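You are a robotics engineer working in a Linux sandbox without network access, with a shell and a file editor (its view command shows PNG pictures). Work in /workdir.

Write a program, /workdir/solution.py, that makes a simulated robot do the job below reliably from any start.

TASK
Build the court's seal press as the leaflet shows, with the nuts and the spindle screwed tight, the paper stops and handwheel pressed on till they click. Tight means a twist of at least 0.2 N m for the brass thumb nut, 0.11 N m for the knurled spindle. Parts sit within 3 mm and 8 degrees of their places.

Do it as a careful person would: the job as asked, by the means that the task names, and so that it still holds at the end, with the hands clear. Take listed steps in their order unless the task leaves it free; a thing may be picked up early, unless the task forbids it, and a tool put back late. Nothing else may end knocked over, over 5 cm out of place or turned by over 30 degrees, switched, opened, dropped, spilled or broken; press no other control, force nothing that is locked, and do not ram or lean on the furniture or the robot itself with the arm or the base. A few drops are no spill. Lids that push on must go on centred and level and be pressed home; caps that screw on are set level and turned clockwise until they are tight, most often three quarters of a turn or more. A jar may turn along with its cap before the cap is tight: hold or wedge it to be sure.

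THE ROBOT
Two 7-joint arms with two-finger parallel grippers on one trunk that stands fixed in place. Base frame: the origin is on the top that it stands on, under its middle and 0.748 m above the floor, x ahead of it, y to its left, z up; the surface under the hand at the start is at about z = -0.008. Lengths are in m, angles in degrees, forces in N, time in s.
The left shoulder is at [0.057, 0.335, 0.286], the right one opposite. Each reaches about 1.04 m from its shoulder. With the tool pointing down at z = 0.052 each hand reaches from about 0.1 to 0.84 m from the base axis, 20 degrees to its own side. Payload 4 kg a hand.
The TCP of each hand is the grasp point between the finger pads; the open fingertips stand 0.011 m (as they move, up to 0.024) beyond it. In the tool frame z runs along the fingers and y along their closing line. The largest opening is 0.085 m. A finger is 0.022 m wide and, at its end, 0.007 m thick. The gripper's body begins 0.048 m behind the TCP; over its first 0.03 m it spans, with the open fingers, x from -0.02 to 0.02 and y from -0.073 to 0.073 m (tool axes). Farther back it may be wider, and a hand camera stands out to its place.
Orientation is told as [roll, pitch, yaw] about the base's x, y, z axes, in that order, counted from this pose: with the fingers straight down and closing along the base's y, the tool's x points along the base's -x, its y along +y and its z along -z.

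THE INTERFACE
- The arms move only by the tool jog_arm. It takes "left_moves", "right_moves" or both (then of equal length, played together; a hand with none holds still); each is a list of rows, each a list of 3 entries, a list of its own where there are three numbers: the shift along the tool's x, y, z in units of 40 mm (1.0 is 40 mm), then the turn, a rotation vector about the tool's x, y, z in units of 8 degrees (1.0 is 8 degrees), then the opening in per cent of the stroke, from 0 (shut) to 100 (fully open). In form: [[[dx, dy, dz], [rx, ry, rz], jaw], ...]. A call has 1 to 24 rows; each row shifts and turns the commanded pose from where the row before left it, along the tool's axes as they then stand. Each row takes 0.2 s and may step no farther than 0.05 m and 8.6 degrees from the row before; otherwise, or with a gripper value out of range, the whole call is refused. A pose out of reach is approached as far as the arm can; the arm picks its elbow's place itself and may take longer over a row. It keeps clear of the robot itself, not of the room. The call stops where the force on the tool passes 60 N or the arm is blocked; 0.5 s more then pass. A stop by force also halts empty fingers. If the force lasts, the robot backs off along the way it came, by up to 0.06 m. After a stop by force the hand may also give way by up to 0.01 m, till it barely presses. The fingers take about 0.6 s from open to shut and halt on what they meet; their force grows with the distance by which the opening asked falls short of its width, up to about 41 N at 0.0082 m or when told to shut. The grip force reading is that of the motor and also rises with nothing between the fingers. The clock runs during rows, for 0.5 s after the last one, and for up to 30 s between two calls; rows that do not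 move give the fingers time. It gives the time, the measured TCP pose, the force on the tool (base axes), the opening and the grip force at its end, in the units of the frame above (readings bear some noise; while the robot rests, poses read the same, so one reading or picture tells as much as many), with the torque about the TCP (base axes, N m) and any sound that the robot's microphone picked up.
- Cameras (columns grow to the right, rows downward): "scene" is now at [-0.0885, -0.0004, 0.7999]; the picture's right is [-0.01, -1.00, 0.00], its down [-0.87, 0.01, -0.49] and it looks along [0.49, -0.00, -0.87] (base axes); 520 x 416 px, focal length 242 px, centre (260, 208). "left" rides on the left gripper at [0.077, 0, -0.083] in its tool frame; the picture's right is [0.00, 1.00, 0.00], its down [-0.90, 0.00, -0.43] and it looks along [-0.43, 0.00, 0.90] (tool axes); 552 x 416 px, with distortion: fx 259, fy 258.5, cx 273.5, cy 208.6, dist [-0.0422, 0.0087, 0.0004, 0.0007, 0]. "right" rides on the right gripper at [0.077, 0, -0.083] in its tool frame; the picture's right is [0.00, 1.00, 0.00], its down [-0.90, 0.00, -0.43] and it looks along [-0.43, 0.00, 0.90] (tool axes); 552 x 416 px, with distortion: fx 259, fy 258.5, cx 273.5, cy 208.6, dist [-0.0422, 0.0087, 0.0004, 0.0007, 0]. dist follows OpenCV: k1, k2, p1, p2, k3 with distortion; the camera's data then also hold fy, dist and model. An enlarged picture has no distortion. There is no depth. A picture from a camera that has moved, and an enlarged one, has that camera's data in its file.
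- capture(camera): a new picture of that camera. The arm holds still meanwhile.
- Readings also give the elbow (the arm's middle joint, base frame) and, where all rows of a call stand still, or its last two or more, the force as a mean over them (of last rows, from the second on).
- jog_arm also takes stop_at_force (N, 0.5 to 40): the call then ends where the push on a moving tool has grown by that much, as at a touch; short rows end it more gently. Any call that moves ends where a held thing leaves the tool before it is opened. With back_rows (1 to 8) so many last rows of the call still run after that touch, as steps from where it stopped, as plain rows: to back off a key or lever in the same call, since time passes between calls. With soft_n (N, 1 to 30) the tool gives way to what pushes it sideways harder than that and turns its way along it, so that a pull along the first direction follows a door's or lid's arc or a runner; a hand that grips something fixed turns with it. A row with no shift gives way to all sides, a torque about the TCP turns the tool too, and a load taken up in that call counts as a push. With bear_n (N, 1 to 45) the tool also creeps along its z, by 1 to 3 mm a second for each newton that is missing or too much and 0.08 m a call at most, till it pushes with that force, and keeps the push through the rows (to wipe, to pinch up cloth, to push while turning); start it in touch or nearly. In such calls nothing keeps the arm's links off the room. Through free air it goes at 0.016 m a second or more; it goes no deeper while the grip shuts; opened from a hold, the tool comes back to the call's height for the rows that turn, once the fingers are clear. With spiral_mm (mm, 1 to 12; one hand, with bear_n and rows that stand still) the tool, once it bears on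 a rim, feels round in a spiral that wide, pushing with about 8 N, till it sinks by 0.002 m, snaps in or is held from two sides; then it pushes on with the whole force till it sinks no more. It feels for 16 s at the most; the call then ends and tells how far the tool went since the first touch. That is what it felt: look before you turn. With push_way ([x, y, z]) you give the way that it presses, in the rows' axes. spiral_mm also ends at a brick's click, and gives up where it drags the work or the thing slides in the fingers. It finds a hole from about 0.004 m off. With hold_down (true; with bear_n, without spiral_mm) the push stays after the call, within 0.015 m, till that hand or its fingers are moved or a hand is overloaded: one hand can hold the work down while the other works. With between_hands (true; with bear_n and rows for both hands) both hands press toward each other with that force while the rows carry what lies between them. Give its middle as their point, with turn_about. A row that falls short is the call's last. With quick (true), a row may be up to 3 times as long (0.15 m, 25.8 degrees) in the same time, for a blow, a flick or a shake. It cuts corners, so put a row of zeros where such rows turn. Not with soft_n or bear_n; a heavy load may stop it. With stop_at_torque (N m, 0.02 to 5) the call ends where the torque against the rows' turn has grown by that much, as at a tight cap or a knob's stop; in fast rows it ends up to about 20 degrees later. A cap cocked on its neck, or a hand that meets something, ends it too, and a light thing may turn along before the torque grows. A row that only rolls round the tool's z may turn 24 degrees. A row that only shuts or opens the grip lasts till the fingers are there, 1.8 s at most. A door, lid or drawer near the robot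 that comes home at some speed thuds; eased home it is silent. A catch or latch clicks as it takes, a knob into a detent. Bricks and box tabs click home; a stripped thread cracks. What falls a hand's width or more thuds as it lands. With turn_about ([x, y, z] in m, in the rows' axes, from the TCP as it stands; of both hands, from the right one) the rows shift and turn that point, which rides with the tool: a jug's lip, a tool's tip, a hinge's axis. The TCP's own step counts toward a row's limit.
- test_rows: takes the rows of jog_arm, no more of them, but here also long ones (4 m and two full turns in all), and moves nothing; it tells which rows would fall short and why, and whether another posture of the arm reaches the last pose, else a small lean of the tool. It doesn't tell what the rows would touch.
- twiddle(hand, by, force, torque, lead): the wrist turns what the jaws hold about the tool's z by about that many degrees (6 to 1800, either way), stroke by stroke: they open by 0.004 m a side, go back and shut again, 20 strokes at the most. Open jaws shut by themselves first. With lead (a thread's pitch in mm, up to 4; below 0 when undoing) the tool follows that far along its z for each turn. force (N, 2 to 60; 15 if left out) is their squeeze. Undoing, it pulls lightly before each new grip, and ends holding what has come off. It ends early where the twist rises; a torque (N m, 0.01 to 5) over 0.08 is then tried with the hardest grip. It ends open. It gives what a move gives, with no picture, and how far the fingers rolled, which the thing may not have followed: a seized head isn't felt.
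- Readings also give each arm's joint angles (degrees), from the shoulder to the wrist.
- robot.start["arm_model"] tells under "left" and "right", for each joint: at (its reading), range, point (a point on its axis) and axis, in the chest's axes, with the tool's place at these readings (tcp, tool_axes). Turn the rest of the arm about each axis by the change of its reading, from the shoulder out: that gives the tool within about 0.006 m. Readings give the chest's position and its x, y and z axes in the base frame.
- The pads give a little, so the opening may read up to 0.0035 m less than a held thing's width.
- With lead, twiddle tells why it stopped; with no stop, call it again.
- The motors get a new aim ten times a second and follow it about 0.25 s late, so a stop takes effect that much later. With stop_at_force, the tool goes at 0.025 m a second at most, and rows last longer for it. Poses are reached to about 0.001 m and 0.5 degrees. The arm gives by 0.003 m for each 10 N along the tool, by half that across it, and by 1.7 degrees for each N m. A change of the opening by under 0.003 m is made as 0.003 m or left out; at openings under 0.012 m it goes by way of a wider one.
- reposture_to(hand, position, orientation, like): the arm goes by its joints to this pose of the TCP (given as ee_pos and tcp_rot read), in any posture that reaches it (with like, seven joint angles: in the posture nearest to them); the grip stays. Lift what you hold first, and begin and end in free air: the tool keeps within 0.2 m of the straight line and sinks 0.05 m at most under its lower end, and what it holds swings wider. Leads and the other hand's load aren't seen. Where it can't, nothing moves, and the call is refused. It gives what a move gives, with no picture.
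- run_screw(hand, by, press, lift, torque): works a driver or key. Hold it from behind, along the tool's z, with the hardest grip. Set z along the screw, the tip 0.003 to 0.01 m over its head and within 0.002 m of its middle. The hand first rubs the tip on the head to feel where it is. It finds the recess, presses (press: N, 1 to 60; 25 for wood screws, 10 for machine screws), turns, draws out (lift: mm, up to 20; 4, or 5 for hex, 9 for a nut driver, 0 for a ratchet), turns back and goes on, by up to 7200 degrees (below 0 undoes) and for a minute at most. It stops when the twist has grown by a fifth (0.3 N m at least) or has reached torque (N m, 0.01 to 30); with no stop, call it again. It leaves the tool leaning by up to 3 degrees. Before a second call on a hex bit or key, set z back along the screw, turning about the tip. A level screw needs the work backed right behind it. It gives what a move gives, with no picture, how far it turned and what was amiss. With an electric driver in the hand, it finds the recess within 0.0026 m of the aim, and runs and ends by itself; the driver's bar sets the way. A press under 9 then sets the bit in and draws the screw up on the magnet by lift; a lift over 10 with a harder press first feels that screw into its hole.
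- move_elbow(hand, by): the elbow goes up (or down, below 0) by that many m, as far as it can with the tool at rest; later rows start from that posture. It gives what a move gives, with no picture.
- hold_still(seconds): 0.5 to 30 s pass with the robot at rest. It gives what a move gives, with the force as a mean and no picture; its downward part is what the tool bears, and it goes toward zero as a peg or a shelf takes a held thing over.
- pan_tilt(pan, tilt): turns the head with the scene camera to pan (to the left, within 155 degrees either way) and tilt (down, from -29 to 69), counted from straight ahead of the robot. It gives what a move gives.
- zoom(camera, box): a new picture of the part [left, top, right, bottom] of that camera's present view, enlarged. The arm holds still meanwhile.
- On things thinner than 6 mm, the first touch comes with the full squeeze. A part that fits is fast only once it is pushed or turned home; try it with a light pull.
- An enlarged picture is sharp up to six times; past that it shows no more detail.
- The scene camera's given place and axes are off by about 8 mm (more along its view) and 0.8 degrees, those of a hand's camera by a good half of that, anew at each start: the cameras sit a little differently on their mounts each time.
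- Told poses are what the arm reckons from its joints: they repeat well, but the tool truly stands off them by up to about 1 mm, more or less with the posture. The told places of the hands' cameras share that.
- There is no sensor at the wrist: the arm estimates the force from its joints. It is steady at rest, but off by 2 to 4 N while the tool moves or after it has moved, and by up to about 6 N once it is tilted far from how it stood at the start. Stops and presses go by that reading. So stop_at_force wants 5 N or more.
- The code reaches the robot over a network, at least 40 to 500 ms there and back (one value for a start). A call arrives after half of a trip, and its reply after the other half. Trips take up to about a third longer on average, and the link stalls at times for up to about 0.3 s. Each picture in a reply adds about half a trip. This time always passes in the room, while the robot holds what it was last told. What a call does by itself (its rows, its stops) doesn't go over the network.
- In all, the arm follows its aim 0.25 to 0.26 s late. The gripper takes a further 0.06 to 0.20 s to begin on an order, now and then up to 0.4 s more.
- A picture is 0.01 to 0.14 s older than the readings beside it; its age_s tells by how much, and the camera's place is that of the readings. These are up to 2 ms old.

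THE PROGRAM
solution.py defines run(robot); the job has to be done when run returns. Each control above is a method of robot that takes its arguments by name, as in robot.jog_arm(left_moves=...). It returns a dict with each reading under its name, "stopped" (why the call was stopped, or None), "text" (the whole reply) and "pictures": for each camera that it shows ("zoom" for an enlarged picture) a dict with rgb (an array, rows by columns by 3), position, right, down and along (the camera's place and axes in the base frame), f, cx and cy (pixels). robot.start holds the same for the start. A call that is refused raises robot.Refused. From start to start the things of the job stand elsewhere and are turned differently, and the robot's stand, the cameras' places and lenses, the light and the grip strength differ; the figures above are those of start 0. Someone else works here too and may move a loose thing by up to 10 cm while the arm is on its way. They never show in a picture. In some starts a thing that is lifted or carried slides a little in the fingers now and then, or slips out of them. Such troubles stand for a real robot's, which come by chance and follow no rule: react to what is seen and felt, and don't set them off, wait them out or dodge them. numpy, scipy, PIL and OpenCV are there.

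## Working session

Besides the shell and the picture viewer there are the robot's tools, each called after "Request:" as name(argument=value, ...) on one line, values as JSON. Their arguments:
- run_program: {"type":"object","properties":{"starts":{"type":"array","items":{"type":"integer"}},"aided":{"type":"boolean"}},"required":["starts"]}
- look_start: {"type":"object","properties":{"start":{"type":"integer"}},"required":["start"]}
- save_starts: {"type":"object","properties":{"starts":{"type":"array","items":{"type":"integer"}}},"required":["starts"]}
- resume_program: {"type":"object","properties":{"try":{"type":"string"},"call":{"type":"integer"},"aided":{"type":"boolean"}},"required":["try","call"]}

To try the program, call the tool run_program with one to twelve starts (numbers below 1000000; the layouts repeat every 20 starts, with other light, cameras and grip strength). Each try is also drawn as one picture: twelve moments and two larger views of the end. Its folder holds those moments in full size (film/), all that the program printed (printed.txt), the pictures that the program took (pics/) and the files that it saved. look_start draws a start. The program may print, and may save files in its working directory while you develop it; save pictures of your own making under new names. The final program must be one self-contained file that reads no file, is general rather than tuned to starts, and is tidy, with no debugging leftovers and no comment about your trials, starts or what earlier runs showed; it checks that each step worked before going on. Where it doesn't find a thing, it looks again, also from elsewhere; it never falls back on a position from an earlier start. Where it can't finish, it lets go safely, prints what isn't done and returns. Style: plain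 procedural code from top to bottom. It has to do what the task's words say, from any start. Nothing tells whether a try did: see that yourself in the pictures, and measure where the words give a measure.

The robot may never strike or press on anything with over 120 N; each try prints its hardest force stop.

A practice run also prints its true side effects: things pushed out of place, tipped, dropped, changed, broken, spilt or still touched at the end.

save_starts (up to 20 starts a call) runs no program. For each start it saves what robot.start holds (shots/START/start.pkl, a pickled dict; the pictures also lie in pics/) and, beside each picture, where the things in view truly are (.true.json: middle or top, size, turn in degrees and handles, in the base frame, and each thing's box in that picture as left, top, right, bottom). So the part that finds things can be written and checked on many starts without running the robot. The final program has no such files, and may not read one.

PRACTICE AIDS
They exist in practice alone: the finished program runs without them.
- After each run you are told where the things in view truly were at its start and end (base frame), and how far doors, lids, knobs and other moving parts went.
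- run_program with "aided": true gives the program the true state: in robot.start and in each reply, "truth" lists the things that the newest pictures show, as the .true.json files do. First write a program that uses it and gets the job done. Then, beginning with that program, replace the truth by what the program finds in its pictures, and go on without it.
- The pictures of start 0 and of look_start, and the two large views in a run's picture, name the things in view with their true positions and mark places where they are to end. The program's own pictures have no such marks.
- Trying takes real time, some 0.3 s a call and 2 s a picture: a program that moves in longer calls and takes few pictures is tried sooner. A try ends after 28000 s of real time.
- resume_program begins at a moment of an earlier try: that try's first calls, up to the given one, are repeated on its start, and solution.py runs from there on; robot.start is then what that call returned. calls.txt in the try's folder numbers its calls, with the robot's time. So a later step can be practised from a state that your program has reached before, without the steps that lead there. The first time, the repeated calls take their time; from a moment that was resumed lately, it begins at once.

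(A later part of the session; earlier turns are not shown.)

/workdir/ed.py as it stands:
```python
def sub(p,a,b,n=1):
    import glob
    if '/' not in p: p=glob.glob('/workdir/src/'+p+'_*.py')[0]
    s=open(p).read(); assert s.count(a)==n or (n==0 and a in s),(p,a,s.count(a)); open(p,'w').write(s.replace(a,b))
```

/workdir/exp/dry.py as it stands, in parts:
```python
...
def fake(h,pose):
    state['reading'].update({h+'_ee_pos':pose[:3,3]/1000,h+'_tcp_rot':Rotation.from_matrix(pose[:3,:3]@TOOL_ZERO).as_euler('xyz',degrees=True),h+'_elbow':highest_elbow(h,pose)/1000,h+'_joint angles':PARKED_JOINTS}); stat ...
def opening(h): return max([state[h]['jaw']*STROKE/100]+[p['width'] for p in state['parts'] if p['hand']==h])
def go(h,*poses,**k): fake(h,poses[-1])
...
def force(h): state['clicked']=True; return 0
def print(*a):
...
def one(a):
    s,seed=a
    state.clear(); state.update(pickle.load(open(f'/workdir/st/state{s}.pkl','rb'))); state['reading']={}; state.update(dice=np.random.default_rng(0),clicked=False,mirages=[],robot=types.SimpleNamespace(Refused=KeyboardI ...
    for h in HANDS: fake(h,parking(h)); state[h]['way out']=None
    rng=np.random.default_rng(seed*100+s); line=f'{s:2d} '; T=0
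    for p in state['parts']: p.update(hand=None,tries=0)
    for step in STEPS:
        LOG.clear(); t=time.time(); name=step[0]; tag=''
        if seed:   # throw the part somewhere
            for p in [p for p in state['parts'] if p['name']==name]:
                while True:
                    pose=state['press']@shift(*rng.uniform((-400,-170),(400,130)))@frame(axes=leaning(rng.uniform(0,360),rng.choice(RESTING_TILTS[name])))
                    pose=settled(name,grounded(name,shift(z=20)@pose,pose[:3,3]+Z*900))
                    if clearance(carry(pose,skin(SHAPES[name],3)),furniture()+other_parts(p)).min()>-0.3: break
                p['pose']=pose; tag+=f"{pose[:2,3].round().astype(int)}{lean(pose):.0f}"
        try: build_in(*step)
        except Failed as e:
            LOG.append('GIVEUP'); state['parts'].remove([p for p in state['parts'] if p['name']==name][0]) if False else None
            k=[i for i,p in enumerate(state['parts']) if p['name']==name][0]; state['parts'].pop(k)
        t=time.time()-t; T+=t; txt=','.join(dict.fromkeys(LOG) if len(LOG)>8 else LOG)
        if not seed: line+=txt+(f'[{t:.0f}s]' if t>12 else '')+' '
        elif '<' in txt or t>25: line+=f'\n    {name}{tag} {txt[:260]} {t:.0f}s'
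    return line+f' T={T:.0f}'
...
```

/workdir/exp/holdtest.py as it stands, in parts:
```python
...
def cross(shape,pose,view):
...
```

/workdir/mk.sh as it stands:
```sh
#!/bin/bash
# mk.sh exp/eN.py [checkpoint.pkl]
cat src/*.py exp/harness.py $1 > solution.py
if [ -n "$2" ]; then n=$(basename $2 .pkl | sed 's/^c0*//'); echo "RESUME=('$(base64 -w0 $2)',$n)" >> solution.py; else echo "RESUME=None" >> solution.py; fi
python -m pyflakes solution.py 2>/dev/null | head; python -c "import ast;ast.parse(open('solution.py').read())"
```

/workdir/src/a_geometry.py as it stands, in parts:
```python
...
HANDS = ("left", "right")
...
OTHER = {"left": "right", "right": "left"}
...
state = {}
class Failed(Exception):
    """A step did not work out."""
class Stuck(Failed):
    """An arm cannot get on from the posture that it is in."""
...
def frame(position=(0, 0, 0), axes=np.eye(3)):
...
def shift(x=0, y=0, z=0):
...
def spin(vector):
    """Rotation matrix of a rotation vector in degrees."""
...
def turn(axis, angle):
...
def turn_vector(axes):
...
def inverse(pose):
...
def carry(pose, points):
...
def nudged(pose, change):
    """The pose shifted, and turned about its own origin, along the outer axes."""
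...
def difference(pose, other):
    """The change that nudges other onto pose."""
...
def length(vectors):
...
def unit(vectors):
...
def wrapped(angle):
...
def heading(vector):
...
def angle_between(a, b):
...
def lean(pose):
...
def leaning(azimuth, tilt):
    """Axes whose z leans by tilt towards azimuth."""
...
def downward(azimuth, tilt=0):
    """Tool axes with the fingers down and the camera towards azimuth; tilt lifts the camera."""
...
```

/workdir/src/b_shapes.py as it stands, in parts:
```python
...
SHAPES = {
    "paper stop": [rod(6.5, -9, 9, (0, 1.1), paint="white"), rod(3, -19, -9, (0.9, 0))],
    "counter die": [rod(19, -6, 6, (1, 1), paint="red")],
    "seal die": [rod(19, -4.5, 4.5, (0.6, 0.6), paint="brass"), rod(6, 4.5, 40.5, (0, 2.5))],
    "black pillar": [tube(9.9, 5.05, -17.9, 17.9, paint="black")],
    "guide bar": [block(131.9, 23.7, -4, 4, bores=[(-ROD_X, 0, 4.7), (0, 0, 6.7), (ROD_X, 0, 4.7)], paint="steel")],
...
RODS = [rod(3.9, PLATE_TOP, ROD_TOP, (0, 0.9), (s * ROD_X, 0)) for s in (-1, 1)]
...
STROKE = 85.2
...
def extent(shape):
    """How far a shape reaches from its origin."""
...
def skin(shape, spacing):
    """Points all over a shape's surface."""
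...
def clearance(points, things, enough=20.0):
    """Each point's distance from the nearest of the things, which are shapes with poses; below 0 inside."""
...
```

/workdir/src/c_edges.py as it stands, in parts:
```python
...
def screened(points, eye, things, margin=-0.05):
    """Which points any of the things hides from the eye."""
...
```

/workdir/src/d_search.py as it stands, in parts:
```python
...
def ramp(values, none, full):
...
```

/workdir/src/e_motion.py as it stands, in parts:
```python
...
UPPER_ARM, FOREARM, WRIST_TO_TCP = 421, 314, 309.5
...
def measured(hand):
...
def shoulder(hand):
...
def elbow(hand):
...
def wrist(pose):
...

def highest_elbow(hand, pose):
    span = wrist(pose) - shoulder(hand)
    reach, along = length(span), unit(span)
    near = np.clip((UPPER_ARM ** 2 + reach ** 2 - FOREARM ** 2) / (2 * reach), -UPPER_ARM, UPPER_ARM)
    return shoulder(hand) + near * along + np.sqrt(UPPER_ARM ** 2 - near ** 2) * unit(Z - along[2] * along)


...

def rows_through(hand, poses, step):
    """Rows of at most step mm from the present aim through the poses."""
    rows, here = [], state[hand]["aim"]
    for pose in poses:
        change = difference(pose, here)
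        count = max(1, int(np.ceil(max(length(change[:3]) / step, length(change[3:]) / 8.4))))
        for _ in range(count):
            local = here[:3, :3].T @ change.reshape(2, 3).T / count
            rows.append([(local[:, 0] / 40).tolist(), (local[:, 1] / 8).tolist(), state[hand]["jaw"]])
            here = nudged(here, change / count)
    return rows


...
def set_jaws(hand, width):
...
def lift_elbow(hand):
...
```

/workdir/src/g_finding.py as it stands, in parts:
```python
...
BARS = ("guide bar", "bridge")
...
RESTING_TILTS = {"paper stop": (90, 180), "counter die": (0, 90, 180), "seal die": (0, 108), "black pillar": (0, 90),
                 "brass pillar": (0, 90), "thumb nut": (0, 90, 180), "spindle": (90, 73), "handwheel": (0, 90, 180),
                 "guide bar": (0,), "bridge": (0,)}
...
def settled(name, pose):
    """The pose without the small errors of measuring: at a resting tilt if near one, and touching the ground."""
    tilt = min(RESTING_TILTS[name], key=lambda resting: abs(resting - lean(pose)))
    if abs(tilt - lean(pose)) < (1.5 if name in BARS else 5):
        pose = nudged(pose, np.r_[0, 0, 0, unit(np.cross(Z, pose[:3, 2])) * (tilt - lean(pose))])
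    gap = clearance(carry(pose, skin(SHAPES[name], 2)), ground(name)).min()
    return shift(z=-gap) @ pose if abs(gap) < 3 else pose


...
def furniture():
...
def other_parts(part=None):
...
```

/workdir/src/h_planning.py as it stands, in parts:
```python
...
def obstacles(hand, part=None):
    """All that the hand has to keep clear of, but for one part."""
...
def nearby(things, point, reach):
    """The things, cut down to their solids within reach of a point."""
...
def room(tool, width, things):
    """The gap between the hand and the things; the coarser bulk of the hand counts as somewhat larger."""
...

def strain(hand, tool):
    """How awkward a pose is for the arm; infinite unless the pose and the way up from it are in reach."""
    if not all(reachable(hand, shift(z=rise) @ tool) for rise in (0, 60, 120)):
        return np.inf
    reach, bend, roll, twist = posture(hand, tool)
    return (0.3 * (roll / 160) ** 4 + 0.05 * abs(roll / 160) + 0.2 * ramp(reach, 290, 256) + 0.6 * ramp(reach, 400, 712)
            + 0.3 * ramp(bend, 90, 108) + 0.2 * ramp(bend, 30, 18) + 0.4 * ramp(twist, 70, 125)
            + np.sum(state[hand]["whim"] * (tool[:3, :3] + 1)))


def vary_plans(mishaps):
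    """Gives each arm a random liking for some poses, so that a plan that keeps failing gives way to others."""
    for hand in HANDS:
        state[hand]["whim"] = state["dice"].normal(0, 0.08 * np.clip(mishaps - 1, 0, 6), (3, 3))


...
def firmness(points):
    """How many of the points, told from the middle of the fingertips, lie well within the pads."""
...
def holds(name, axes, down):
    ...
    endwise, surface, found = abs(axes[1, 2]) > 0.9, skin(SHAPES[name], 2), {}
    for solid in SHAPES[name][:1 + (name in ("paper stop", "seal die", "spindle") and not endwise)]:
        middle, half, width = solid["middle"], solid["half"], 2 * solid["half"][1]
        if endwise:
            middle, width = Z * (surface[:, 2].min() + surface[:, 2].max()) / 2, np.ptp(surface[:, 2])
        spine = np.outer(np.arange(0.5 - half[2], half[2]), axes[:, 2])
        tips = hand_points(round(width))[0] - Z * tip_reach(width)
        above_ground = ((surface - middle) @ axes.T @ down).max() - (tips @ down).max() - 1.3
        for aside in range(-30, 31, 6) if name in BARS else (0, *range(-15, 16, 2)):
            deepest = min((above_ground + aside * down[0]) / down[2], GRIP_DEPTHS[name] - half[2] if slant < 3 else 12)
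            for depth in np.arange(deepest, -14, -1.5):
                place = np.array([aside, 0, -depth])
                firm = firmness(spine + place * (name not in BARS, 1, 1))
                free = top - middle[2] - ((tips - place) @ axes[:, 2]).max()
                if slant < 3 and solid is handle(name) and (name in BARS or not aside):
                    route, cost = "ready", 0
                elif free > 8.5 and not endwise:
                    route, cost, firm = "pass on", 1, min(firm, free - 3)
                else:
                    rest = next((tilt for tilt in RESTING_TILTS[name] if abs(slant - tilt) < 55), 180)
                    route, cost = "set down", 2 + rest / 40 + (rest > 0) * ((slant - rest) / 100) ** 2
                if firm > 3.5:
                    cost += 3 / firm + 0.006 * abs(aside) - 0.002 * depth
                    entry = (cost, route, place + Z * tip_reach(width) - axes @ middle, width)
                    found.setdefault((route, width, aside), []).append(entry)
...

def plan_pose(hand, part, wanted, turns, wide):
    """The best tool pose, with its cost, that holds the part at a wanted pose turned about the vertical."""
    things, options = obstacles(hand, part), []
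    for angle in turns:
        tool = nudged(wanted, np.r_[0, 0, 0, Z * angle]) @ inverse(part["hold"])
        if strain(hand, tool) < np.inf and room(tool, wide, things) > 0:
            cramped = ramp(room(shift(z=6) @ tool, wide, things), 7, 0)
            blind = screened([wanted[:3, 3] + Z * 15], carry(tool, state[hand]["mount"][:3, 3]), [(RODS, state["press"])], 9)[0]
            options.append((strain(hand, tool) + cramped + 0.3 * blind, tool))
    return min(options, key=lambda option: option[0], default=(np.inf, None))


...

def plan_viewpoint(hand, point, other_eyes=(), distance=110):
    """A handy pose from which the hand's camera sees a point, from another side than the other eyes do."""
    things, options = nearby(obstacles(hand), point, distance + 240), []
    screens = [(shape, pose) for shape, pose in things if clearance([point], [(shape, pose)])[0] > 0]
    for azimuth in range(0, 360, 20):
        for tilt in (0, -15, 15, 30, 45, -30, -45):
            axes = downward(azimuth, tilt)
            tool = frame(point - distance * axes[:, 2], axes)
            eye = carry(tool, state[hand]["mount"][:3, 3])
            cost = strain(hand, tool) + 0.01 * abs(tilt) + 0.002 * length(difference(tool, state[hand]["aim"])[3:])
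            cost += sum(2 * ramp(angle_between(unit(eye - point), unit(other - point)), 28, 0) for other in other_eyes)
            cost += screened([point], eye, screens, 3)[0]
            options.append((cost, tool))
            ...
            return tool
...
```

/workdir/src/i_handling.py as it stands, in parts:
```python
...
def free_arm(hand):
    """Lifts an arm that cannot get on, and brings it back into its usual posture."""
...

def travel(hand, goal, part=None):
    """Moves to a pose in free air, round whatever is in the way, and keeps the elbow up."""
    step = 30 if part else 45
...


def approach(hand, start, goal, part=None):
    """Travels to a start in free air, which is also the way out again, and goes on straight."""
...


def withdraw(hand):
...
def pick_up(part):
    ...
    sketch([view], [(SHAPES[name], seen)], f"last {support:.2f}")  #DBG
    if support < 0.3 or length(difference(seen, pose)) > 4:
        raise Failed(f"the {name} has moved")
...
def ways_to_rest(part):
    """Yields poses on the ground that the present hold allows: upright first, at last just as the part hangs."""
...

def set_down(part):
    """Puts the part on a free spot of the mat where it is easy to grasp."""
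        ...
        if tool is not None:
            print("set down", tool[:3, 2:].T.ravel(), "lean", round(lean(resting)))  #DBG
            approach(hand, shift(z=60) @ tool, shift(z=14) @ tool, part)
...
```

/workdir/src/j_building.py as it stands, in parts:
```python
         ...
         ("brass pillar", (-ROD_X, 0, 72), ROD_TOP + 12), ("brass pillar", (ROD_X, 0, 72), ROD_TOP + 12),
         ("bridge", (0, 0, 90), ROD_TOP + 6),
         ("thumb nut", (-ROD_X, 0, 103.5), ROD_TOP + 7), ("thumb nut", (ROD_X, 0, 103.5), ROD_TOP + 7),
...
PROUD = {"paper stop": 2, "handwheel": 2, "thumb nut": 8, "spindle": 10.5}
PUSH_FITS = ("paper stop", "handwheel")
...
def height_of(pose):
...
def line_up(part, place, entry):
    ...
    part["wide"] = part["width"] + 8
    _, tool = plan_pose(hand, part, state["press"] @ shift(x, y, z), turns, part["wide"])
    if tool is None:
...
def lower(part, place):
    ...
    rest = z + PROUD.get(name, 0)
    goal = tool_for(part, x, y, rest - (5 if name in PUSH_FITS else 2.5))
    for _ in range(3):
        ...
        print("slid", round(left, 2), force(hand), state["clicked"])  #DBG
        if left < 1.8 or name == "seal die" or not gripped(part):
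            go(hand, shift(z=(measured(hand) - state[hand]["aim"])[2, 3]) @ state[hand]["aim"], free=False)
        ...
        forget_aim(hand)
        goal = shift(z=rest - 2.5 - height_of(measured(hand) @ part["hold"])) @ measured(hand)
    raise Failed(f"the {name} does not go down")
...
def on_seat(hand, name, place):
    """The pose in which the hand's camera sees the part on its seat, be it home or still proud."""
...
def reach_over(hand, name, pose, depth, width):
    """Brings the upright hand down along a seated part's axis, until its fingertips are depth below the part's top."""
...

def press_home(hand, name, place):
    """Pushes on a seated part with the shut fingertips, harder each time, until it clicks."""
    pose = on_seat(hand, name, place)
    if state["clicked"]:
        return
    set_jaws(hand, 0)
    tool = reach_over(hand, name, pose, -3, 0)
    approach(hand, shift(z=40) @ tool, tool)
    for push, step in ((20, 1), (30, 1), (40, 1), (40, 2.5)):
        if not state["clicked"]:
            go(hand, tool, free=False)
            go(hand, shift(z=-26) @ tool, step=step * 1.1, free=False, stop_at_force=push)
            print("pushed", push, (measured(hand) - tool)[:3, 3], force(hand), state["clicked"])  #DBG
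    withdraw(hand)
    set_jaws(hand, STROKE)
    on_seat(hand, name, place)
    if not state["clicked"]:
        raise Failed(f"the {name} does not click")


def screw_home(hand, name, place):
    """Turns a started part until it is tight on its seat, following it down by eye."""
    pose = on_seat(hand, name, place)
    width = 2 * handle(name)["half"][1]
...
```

```bash
cd /workdir && cp -r src bak/src_023 && cat > /tmp/e.py <<'EOF'
import sys; sys.path.insert(0,'/workdir')
from ed import sub
def between(p,a,b,new):
    import glob
    f=glob.glob('/workdir/src/'+p+'_*.py')[0]; s=open(f).read(); i=s.index(a); j=s.index(b,i); open(f,'w').write(s[:i]+new+s[j:])
between('e','def highest_elbow','def rows_through','''def highest_elbow(hand, wrist_point):
    span = wrist_point - shoulder(hand)
    reach, along = length(span), unit(span)
    near = np.clip((UPPER_ARM ** 2 + reach ** 2 - FOREARM ** 2) / (2 * reach), 1 - UPPER_ARM, UPPER_ARM - 1)
    return shoulder(hand) + near * along + np.sqrt(UPPER_ARM ** 2 - near ** 2) * unit(Z - along[2] * along)


def forearm_axes(hand, wrist_point):
    """For an arm with its elbow up: axes with z along the forearm and x towards the shoulder's side."""
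    span, along = wrist_point - shoulder(hand), unit(wrist_point - highest_elbow(hand, wrist_point))
    inward = unit((span @ along) * along - span)
    return np.c_[inward, np.cross(along, inward), along]


def posture(hand, pose):
    """For an arm with its elbow up: the forearm's twist, the wrist's bend and its roll."""
    local = forearm_axes(hand, wrist(pose)).T @ pose[:3, :3]
    return heading(local[:, 2]), angle_between(local[2], Z), heading(local[2])


def leeways(hand, pose):
    """How far a pose keeps from each limit: those of the arm's joints, the other arm's stand and the side walls."""
    twist, bend, roll = posture(hand, pose)
    reach = length(wrist(pose) - shoulder(hand))
    apart = min(length((point - shoulder(OTHER[hand]))[:2]) for point in (pose[:3, 3], wrist(pose)))
    aside = carry(inverse(state["press"]), highest_elbow(hand, wrist(pose)))[0]
    return np.array([reach - 256, 712 - reach, bend - 18, 108 - bend, 152 - abs(roll), 125 - abs(twist),
                     apart - 205, 500 - abs(aside)])


def reachable(hand, pose, grace=0):
    return leeways(hand, pose).min() > -grace


def way_between(hand, start, end, spacing=np.inf):
    """Poses along a straight way, turning the way round that the wrist's roll allows."""
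    swing = np.cross(start[:3, 2], end[:3, 2])
    swing = unit(swing) * angle_between(start[:3, 2], end[:3, 2])
    twist = turn_vector((spin(swing) @ start[:3, :3]).T @ end[:3, :3])[2]
    if abs(twist) > 15 or length(end[:3, 3] - start[:3, 3]) > 100:
        roll = posture(hand, start)[2] - posture(hand, end)[2]
        twist = roll + wrapped(twist - roll)
    count = int(max(np.hypot(length(swing), twist) / min(spacing, 60), length(end[:3, 3] - start[:3, 3]) / spacing)) + 1
    return [frame(start[:3, 3] + share * (end[:3, 3] - start[:3, 3]),
                  spin(share * swing) @ start[:3, :3] @ spin(Z * share * twist))
            for share in np.arange(1, count + 1) / count]


def arc_between(hand, start, end):
    """Poses along a way on which the wrist swings round the shoulder and its joints turn evenly."""
    ends, poses = [], []
    for pose in (start, end):
        span = wrist(pose) - shoulder(hand)
        ends.append([length(span[:2]), span[2], heading(span), *posture(hand, pose)])
    for out, up, azimuth, twist, bend, roll in np.linspace(*ends, 9)[1:]:
        point = shoulder(hand) + spin(Z * azimuth) @ (out, 0, up)
        poses.append(frame(point, forearm_axes(hand, point) @ leaning(twist, bend)) @ turn(Z, 180 - roll) @ shift(z=WRIST_TO_TCP))
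    return poses


''')
between('h','def strain','def vary_plans','''def strain(hand, tool):
    """How awkward a pose is for the arm; infinite unless the pose and the way up from it are in reach."""
    if not all(reachable(hand, shift(z=rise) @ tool) for rise in (0, 60, 120)):
        return np.inf
    tightness = ramp(leeways(hand, tool), np.array([34, 312, 12, 18, 50, 55, 40, 120]), 0)
    return (tightness @ (0.2, 0.6, 0.2, 0.3, 0.4, 0.4, 0.2, 0.5) + abs(posture(hand, tool)[2]) / 2000
            + np.sum(state[hand]["whim"] * (tool[:3, :3] + 1)))


''')
sub('h','range(-30, 31, 6) if name in BARS else','range(-30, 31, 6) if name in BARS and slant < 3 else')
sub('h','firm = firmness(spine + place * (name not in BARS, 1, 1))','firm = firmness(spine + place * (name not in BARS or slant >= 3, 1, 1))')
sub('h','elif free > 8.5 and not endwise:','elif free > 8.5 and not endwise and name not in BARS:')
between('h','def plan_pose','def plan_viewpoint','''def poses_for(hand, part, wanted, turns):
    """Yields the costs and tool poses that hold the part at a wanted pose turned about the vertical, with room to let go."""
    things = nearby(obstacles(hand, part), wanted[:3, 3], 380)
    for angle in turns:
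        tool = nudged(wanted, np.r_[0, 0, 0, Z * angle]) @ inverse(part["hold"])
        if strain(hand, tool) < np.inf and room(tool, part["wide"], things) > 0:
            cramped = ramp(room(shift(z=6) @ tool, part["wide"], things), 7, 0)
            blind = screened([wanted[:3, 3] + Z * 15], carry(tool, state[hand]["mount"][:3, 3]), [(RODS, state["press"])], 9)[0]
            yield strain(hand, tool) + cramped + 0.3 * blind, tool


def cheapest(options):
    """The pose of the least cost among pairs of both, or None."""
    return min(options, key=lambda option: option[0], default=(np.inf, None))[1]


def plan_way(hand, goal, part=None):
    """Poses that lead up, across and down to the goal, clear of everything, also with a part in the hand."""
    start, things = state[hand]["aim"], obstacles(hand, part)
    load = carry(part["hold"], skin(SHAPES[part["name"]], 8)) if part else np.zeros((1, 3))
    width = max(opening(hand), state[hand]["jaw"] * STROKE / 100)

    def passable(poses, margin):
        samples = poses[:1] + [pose for pair in zip(poses, poses[1:]) for pose in way_between(hand, *pair, 15)]
        return all(reachable(hand, pose, 6) for pose in samples) and all(
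            min(room(pose, width, things), clearance(carry(pose, load), things).min()) > margin for pose in samples)

    for margin in (12, 2):
        for height in (0, 110, 140, 170, 200, 240, 320):
            first, last = (shift(z=max(height - pose[2, 3], 0)) @ pose for pose in (start, goal))
            for across in (way_between(hand, first, last), arc_between(hand, first, last)):
                if passable([first, *across], margin):
                    return [first, *across, goal]
    raise Stuck(f"the {hand} hand finds no clear way")


''')
between('i','def travel','def approach','''def follow(hand, way, step):
    """Goes along a way and keeps the elbow up. It wanders while a slanting tool turns, so that is done in stages."""
    leg = []
    for pose in way:
        leg.append(pose)
        here = state[hand]["aim"]
        if pose is way[-1] or (min(lean(here), lean(pose)) < 145 and length(difference(pose, here)[3:]) > 40):
            go(hand, *leg, step=step)
            leg = []
            if length(elbow(hand) - highest_elbow(hand, wrist(pose))) > 100:
                lift_elbow(hand)


def travel(hand, goal, part=None):
    """Moves to a pose in free air, round whatever is in the way."""
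    step = 30 if part else 45
    try:
        follow(hand, plan_way(hand, goal, part), step)
    except Stuck:
        print("stuck", hand)  #DBG
        free_arm(hand)
        follow(hand, plan_way(hand, goal, part), step)


''')
between('i','def set_down','            print("set down"','''def regrasp_cost(pose):
    """How awkward it is to come at a lying part from the side of its top."""
    if lean(pose) < 45:
        return 0
    tools = [frame(pose[:3, 3], downward(heading(way * pose[:3, 2]), -40 * way)) for way in (-1, 1)]
    return min(1.5, *(strain(hand, tool) for hand in HANDS for tool in tools))


def set_down(part):
    """Puts the part on a free spot of the mat where it is easy to grasp."""
    name, hand, press = part["name"], part["hand"], state["press"]
    spots = carry(press, [(x, y, 0) for x in range(-280, 281, 10) for y in range(-90, 91, 10)])
    gaps = clearance(spots + Z * 3, furniture() + other_parts(part), extent(SHAPES[name]) + 30)
    efforts = [strain(hand, frame(spot + Z * 30, downward(heading(spot - shoulder(hand))))) for spot in spots]
    spots = spots[np.argsort(np.array(efforts) - 0.05 * gaps)][:60:5]
    for resting in ways_to_rest(part):
        tool = cheapest((cost + 0.03 * rank + regrasp_cost(tool @ part["hold"]), tool) for rank, spot in enumerate(spots)
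                        for cost, tool in poses_for(hand, part, shift(*spot) @ resting, range(0, 360, 20)))
        if tool is not None:
''')
sub('i','if support < 0.3 or length','if support < 0.25 or length')
sub('j','''    _, tool = plan_pose(hand, part, state["press"] @ shift(x, y, z), turns, part["wide"])''','''    tool = cheapest(poses_for(hand, part, state["press"] @ shift(x, y, z), turns))''')
sub('j','("bridge", (0, 0, 90)','("bridge", (0, 0, 90.8)')
sub('j','rest - (5 if name in PUSH_FITS else 2.5))','rest + (1 if name in PUSH_FITS else -2.5))')
sub('j','if left < 1.8 or','if left < (3.5 if name in PROUD else 2) or')
sub('j','''goal = shift(z=rest - 2.5 - height_of(measured(hand) @ part["hold"])) @ measured(hand)''','''goal = shift(z=(goal - measured(hand))[2, 3]) @ measured(hand)''')
between('j','def press_home','def screw_home','''def press_home(hand, name, place):
    """Pushes on a seated part with the shut fingertips, harder each time, until it clicks.

    A part that has clicked while it was still held may have been drawn out again, so it gets all the pushes.
    """
    pose = on_seat(hand, name, place)
    clicked_before, state["clicked"] = state["clicked"], False
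    set_jaws(hand, 0)
    tool = reach_over(hand, name, pose, -3, 0)
    approach(hand, shift(z=40) @ tool, tool)
    for push, step in ((20, 1.5), (32, 1.5), (40, 1.5), (40, 3.5)):
        if not state["clicked"]:
            go(hand, tool, free=False)
            go(hand, shift(z=-35) @ tool, step=step, free=False, stop_at_force=push)
            print("pushed", push, (measured(hand) - tool)[:3, 3], force(hand), state["clicked"])  #DBG
    state["clicked"] |= clicked_before
    withdraw(hand)
    set_jaws(hand, STROKE)
    if height_of(on_seat(hand, name, place)) > place[2] + 2.5 or not state["clicked"]:
        raise Failed(f"the {name} does not click home")


''')
between('g','''    tilt = min(RESTING_TILTS[name], key''','''    gap = clearance(carry(pose, skin(SHAPES[name], 2))''','''    if name in BARS and abs(pose[2, 1]) < 0.14:
        pose = pose @ turn(X, -np.degrees(np.arctan(pose[2, 1] / pose[2, 2])))
    tilt = min(RESTING_TILTS[name], key=lambda resting: abs(resting - lean(pose)))
    if abs(tilt - lean(pose)) < (1.5 if name in BARS else 5):
        pose = nudged(pose, np.r_[0, 0, 0, unit(np.cross(Z, pose[:3, 2])) * (tilt - lean(pose))])
''')
sub('exp/dry.py',"highest_elbow(h,pose)","highest_elbow(h,wrist(pose))")
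sub('exp/plan.py',"highest_elbow(h,pose)","highest_elbow(h,wrist(pose))")
EOF
python /tmp/e.py; cat >> ed.py <<'EOF'
def between(p,a,b,new):
    import glob
    f=glob.glob('/workdir/src/'+p+'_*.py')[0]; s=open(f).read(); i=s.index(a); j=s.index(b,i); open(f,'w').write(s[:i]+new+s[j:])
EOF
./mk.sh exp/none.py; time PYTHONPATH=$PYTHONPATH:. timeout 570 python -W ignore exp/dry.py 0 | cut -c1-300
```

```text
 0 lP8 rP8 r l lP22,(pc1.52) r l l r r l l23 lP8 r  T=36
 1 lP22 rP15 r r l r l l rP23,(pc1.52) r lS7,l lS14,l lP15 l  T=41
 2 lS8,lP8 rP8 l r r r l l lP38,<stuck left> r r rS15,r lS8,lP l  T=51
 3 rP15 rP l l r r l r rP30,(pc1.42) r lS22,l l rP22[13s] l  T=47
 4 lP23 rP15 lS22,l l lP15,(pc1.65) l r r l r l l lS22,lP l  T=43
 5 lP15 rP7 r r lP22,(pc1.47) rP7,<the black pillar cannot be passed on.>,r8 l r rP r r l lP l  T=44
 6 lP rP23 l l r rP30,(pc1.45) l r rP22,(pc1.58) r r l lP30 l  T=35
 7 lP15 rS,rP l r l rP22 l l r r l l rP l  T=42
 8 rP rS38,rP r l r l l l l r lS23,l rS30,r lP8 l  T=42
 9 rS15,rP rP22 l l lP22,(pc1.56) rP23,(pc1.63) l r r r l r rP22 l  T=41
10 rP rP8 r l l rP22,(pc1.96) l r rP15 r lS2,l rS15,r lP l  T=44
11 lP8 rP15 r l rP22,(pc1.53) lS22,lP l l rP30,(pc1.38) r r rS15,r lP22 l  T=49
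12 lP22 rP52 l l rP30,(pc1.34) lP1 l l rP22 r l l23 lP r  T=36
13 lP22 rP8 r l r r l l rP22 r r l rS,rP[12s] l  T=43
14 lS15,lP8 rP20 r l r lP30,(pc1.38) l r r r lS7,l l lP r  T=40
15 lP8 rP15 r l r r l l rP15,(pc1.98) r r r lP r  T=34
16 lP8 rS30,rP l l l rP37 l r rP r lS15,l rS22,r lP8 r  T=45
17 lP15 lP r l lP7,<the black pillar cannot be passed on.>,r8 rP15 l r r r r l42 lP8 r  T=43
18 lP15 rP15 r l r l l l rP22,(pc1.45) r lS8,l rS22,r lP r  T=41
19 lP23 rP15 r r l rP30,(pc1.34) l l l r lS7,l <there is no room to grasp the thumb nut.>,GIVEUP lP l  T=45
real	7m9.508s
user	13m54.429s
sys	0m0.213s
```

```bash
cd /workdir && wc -l src/*.py && cat src/a_geometry.py src/b_shapes.py
```

```text
  103 src/a_geometry.py
  128 src/b_shapes.py
  168 src/c_edges.py
  113 src/d_search.py
  198 src/e_motion.py
  162 src/f_cameras.py
  150 src/g_finding.py
  192 src/h_planning.py
  347 src/i_handling.py
  225 src/j_building.py
 1786 total
"""Builds the seal press that the leaflet shows. Lengths are in mm, angles in degrees."""

from functools import lru_cache

import cv2
import numpy as np
from scipy.optimize import least_squares
from scipy.spatial.transform import Rotation

HANDS = ("left", "right")
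SIDE = {"left": 1, "right": -1}
OTHER = {"left": "right", "right": "left"}
X, Y, Z = np.eye(3)

state = {}


class Failed(Exception):
    """A step did not work out."""


class Stuck(Failed):
    """An arm cannot get on from the posture that it is in."""


# ---------------------------------------------------------------- poses

def frame(position=(0, 0, 0), axes=np.eye(3)):
    pose = np.eye(4)
    pose[:3, :3] = axes
    pose[:3, 3] = position
    return pose


def shift(x=0, y=0, z=0):
    return frame((x, y, z))


def spin(vector):
    """Rotation matrix of a rotation vector in degrees."""
    return Rotation.from_rotvec(vector, degrees=True).as_matrix()


def turn(axis, angle):
    return frame(axes=spin(axis * angle))


def turn_vector(axes):
    return Rotation.from_matrix(axes).as_rotvec(degrees=True)


def inverse(pose):
    return frame(-pose[:3, :3].T @ pose[:3, 3], pose[:3, :3].T)


def carry(pose, points):
    return np.asarray(points) @ pose[:3, :3].T + pose[:3, 3]


def nudged(pose, change):
    """The pose shifted, and turned about its own origin, along the outer axes."""
    return frame(pose[:3, 3] + change[:3], spin(change[3:]) @ pose[:3, :3])


def difference(pose, other):
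    """The change that nudges other onto pose."""
    return np.r_[pose[:3, 3] - other[:3, 3], turn_vector(pose[:3, :3] @ other[:3, :3].T)]


def length(vectors):
    return np.linalg.norm(vectors, axis=-1)


def unit(vectors):
    return vectors / np.maximum(length(vectors), 1e-9)[..., None]


def wrapped(angle):
    return (angle + 180) % 360 - 180


def heading(vector):
    return np.degrees(np.arctan2(vector[1], vector[0]))


def angle_between(a, b):
    return np.degrees(np.arccos(np.clip(a @ b, -1, 1)))


def lean(pose):
    return angle_between(pose[:3, 2], Z)


def leaning(azimuth, tilt):
    """Axes whose z leans by tilt towards azimuth."""
    return spin(Z * azimuth) @ spin(Y * tilt)


def downward(azimuth, tilt=0):
    """Tool axes with the fingers down and the camera towards azimuth; tilt lifts the camera."""
    return spin(Z * azimuth) @ spin(X * 180) @ spin(Y * tilt)


# ---------------------------------------------------------------- shapes

def rod(radius, low, high, bevels=(0, 0), at=(0, 0), bores=(), paint=None):
    """An upright cylinder. A bore is (x, y, radius) and shows on both end faces."""
    return {"round": True, "half": np.array([radius, radius, (high - low) / 2]), "bevels": bevels,
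            "middle": np.array([*at, (low + high) / 2]), "bores": bores, "paint": paint}


def block(size_x, size_y, low, high, at=(0, 0), bores=(), paint=None):
    return {"round": False, "half": np.array([size_x, size_y, high - low]) / 2,
            "middle": np.array([*at, (low + high) / 2]), "bores": bores, "paint": paint}


def tube(radius, inner, low, high, bevel=0.48, at=(0, 0), paint=None):
    return rod(radius, low, high, (bevel, bevel), at, [(0, 0, inner)], paint)


ROD_X, ROD_TOP, PLATE_TOP = 52, 106.4, 16
HOLE_X, HOLE_Y = 26, 33
BOARD_THICK, REST_TOP = 10, 8

# Each part stands along its z as it does in the press; the origin is the middle of its main body.
SHAPES = {
    "paper stop": [rod(6.5, -9, 9, (0, 1.1), paint="white"), rod(3, -19, -9, (0.9, 0))],
    "counter die": [rod(19, -6, 6, (1, 1), paint="red")],
    "seal die": [rod(19, -4.5, 4.5, (0.6, 0.6), paint="brass"), rod(6, 4.5, 40.5, (0, 2.5))],
    "black pillar": [tube(9.9, 5.05, -17.9, 17.9, paint="black")],
    "guide bar": [block(131.9, 23.7, -4, 4, bores=[(-ROD_X, 0, 4.7), (0, 0, 6.7), (ROD_X, 0, 4.7)], paint="steel")],
    "brass pillar": [tube(9.9, 5.05, -11.9, 11.9, paint="brass")],
    "bridge": [block(135.1, 29.4, -6, 6, bores=[(-ROD_X, 0, 4.6), (ROD_X, 0, 4.6)], paint="green"),
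               tube(12.05, 6.3, 6, 8.8, 0, paint="brass")],
    "thumb nut": [tube(13.25, 5, -3.9, 7.1, paint="brass"), rod(9, -7, -3.9, (0.5, 0), bores=[(0, 0, 5)], paint="brass")],
    "spindle": [rod(13, -7, 7, (0.6, 0.6), paint="steel"), rod(5.5, -31, -7, (1, 0), paint="steel"),
                rod(5, 7, 17, (0, 1))],
    "handwheel": [rod(26.7, -6, 6, (1.2, 1.5), paint="black"), rod(12, 6, 10, (0, 4), paint="brass")],
}

# The press and its board, from the middle of the base's underside: x to the right, y to the leaflet.
PLATE = [block(149.35, 89.75, 0, PLATE_TOP, bores=[(s * HOLE_X, HOLE_Y, 3.23) for s in (-1, 1)], paint="green"),
         tube(23.66, 19.9, PLATE_TOP, 20.4, 0), block(167, 106.9, 0, 6.6, paint="wood")]
RODS = [rod(3.9, PLATE_TOP, ROD_TOP, (0, 0.9), (s * ROD_X, 0)) for s in (-1, 1)]
BOARD = [block(658.4, 268.5, -BOARD_THICK, 0, (0, 15))]
MAT = [block(644, 254, 0, 0.2, (0, 15))]
HOLDERS = [tube(11, 6.3, 0, 25, 0, (-150, 20)), rod(4.6, 0, 6, at=(145, 20))]
for side in (-1, 1):
    HOLDERS += [rod(3.8, 0, 7, at=(side * x, y)) for x, y in ((220, 20), (285, 20), (280, -65))]
    HOLDERS += [block(8, 42, 0, REST_TOP, (side * x, 105)) for x in (160, 220)]
    HOLDERS += [tube(9, 3.3, 0, 10, 0, (side * 221 + 1, -65))]

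GROUND = [block(660, 270, -200, 0, (0, 15)), block(3000, 3000, -200, -BOARD_THICK)]
WALLS = [block(400, 3000, 0, 2000, (s * 820, 0)) for s in (-1, 1)] + [block(3000, 400, 0, 2000, (0, 570))]
LEAFLET = [block(421, 3, 0, 310, (0, 1.5)), block(421, 60, -20, 310, (0, 30))]
LEAFLET_PLACE = shift(0, 154, -BOARD_THICK) @ turn(X, -29)

# The robot's own foot and arm stands, and the room that its mast and head take, in the base frame.
MAST = [block(190, 170, 0, 900, (-45, 0))]
STANDS = [block(130, 70, -30, 20), block(60, 60, 20, 300)]
for side in (-1, 1):
    STANDS += [block(120, 120, -30, 10, (60, side * 330)), rod(56, 10, 340, at=(60, side * 330))]

STROKE = 85.2
PAD_WIDE, PAD_THICK, PAD_LONG = 21.8, 6.5, 37.5


def tip_reach(opening):
    """How far the fingertips stand beyond the TCP; they swing on links."""
    return np.sqrt(57.15 ** 2 - (opening / 2 - 5.5) ** 2) - 32.65


def pads(opening):
    """Both finger pads as the hand's camera sees them: a shape and its pose in the tool's frame."""
    shape = []
    for low in (opening / 2, -opening / 2 - PAD_THICK):
        shape.append(block(PAD_WIDE, PAD_LONG - 5, low, low + PAD_THICK, (0, (PAD_LONG + 5) / 2)))
        shape += [rod(5, low, low + PAD_THICK, at=(s * (PAD_WIDE / 2 - 5), 5)) for s in (-1, 1)]
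    return shape, frame(Z * tip_reach(opening), spin(X * -90))


def fingers(opening):
    """What backs the pads, and the links that carry them, in the tool's frame."""
    shape = []
    for side in (-1, 1):
        shape += [block(15, 13, -18, tip_reach(opening) - 6.5, (0, side * (opening / 2 + 7.5))),
                  block(28, 33, -60, tip_reach(opening) - 42, (0, side * (opening / 2 + 19.5)))]
    return shape


PALM = [block(36, 146, -100, -48), rod(46, -300, -100), block(20, 44, -122, -85, (-45, 0)),
        block(66, 28, -117, -84, (66, 0)), block(47, 94, -165, -143, (56.5, 0))]


def top_of(solid):
    return solid["middle"][2] + solid["half"][2]


def extent(shape):
    """How far a shape reaches from its origin."""
    return length(skin(shape, 50)).max()


def skin(shape, spacing):
    """Points all over a shape's surface."""
    points = []
    for solid in shape:
        half = solid["half"]
        grid = np.stack(np.meshgrid(*(np.linspace(-1, 1, int(2 * h / spacing) + 2) for h in half)), -1).reshape(-1, 3)
        grid = grid[np.abs(grid).max(axis=1) == 1]
        if solid["round"]:
            grid[:, :2] = unit(grid[:, :2]) * np.abs(grid[:, :2]).max(axis=1, keepdims=True)
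        points.append(solid["middle"] + grid * half)
    return np.concatenate(points)


def clearance(points, things, enough=20.0):
    """Each point's distance from the nearest of the things, which are shapes with poses; below 0 inside."""
    columns, nearest = np.ascontiguousarray(np.transpose(points)), np.full(len(points), float(enough))
    for shape, pose in things:
        local = pose[:3, :3].T @ (columns - pose[:3, 3:])
        low, high = local.min(axis=1), local.max(axis=1)
        for solid in shape:
            if (np.abs(solid["middle"] - (low + high) / 2) - solid["half"] - (high - low) / 2).max() < enough:
                x, y, z = np.abs(local - solid["middle"][:, None])
                beyond = np.array([np.hypot(x, y), 0 * y, z] if solid["round"] else [x, y, z]) - solid["half"][:, None]
                outside = np.sqrt(np.sum(np.maximum(beyond, 0) ** 2, axis=0))
                nearest = np.minimum(nearest, outside + np.minimum(beyond.max(axis=0), 0))
    return nearest
```

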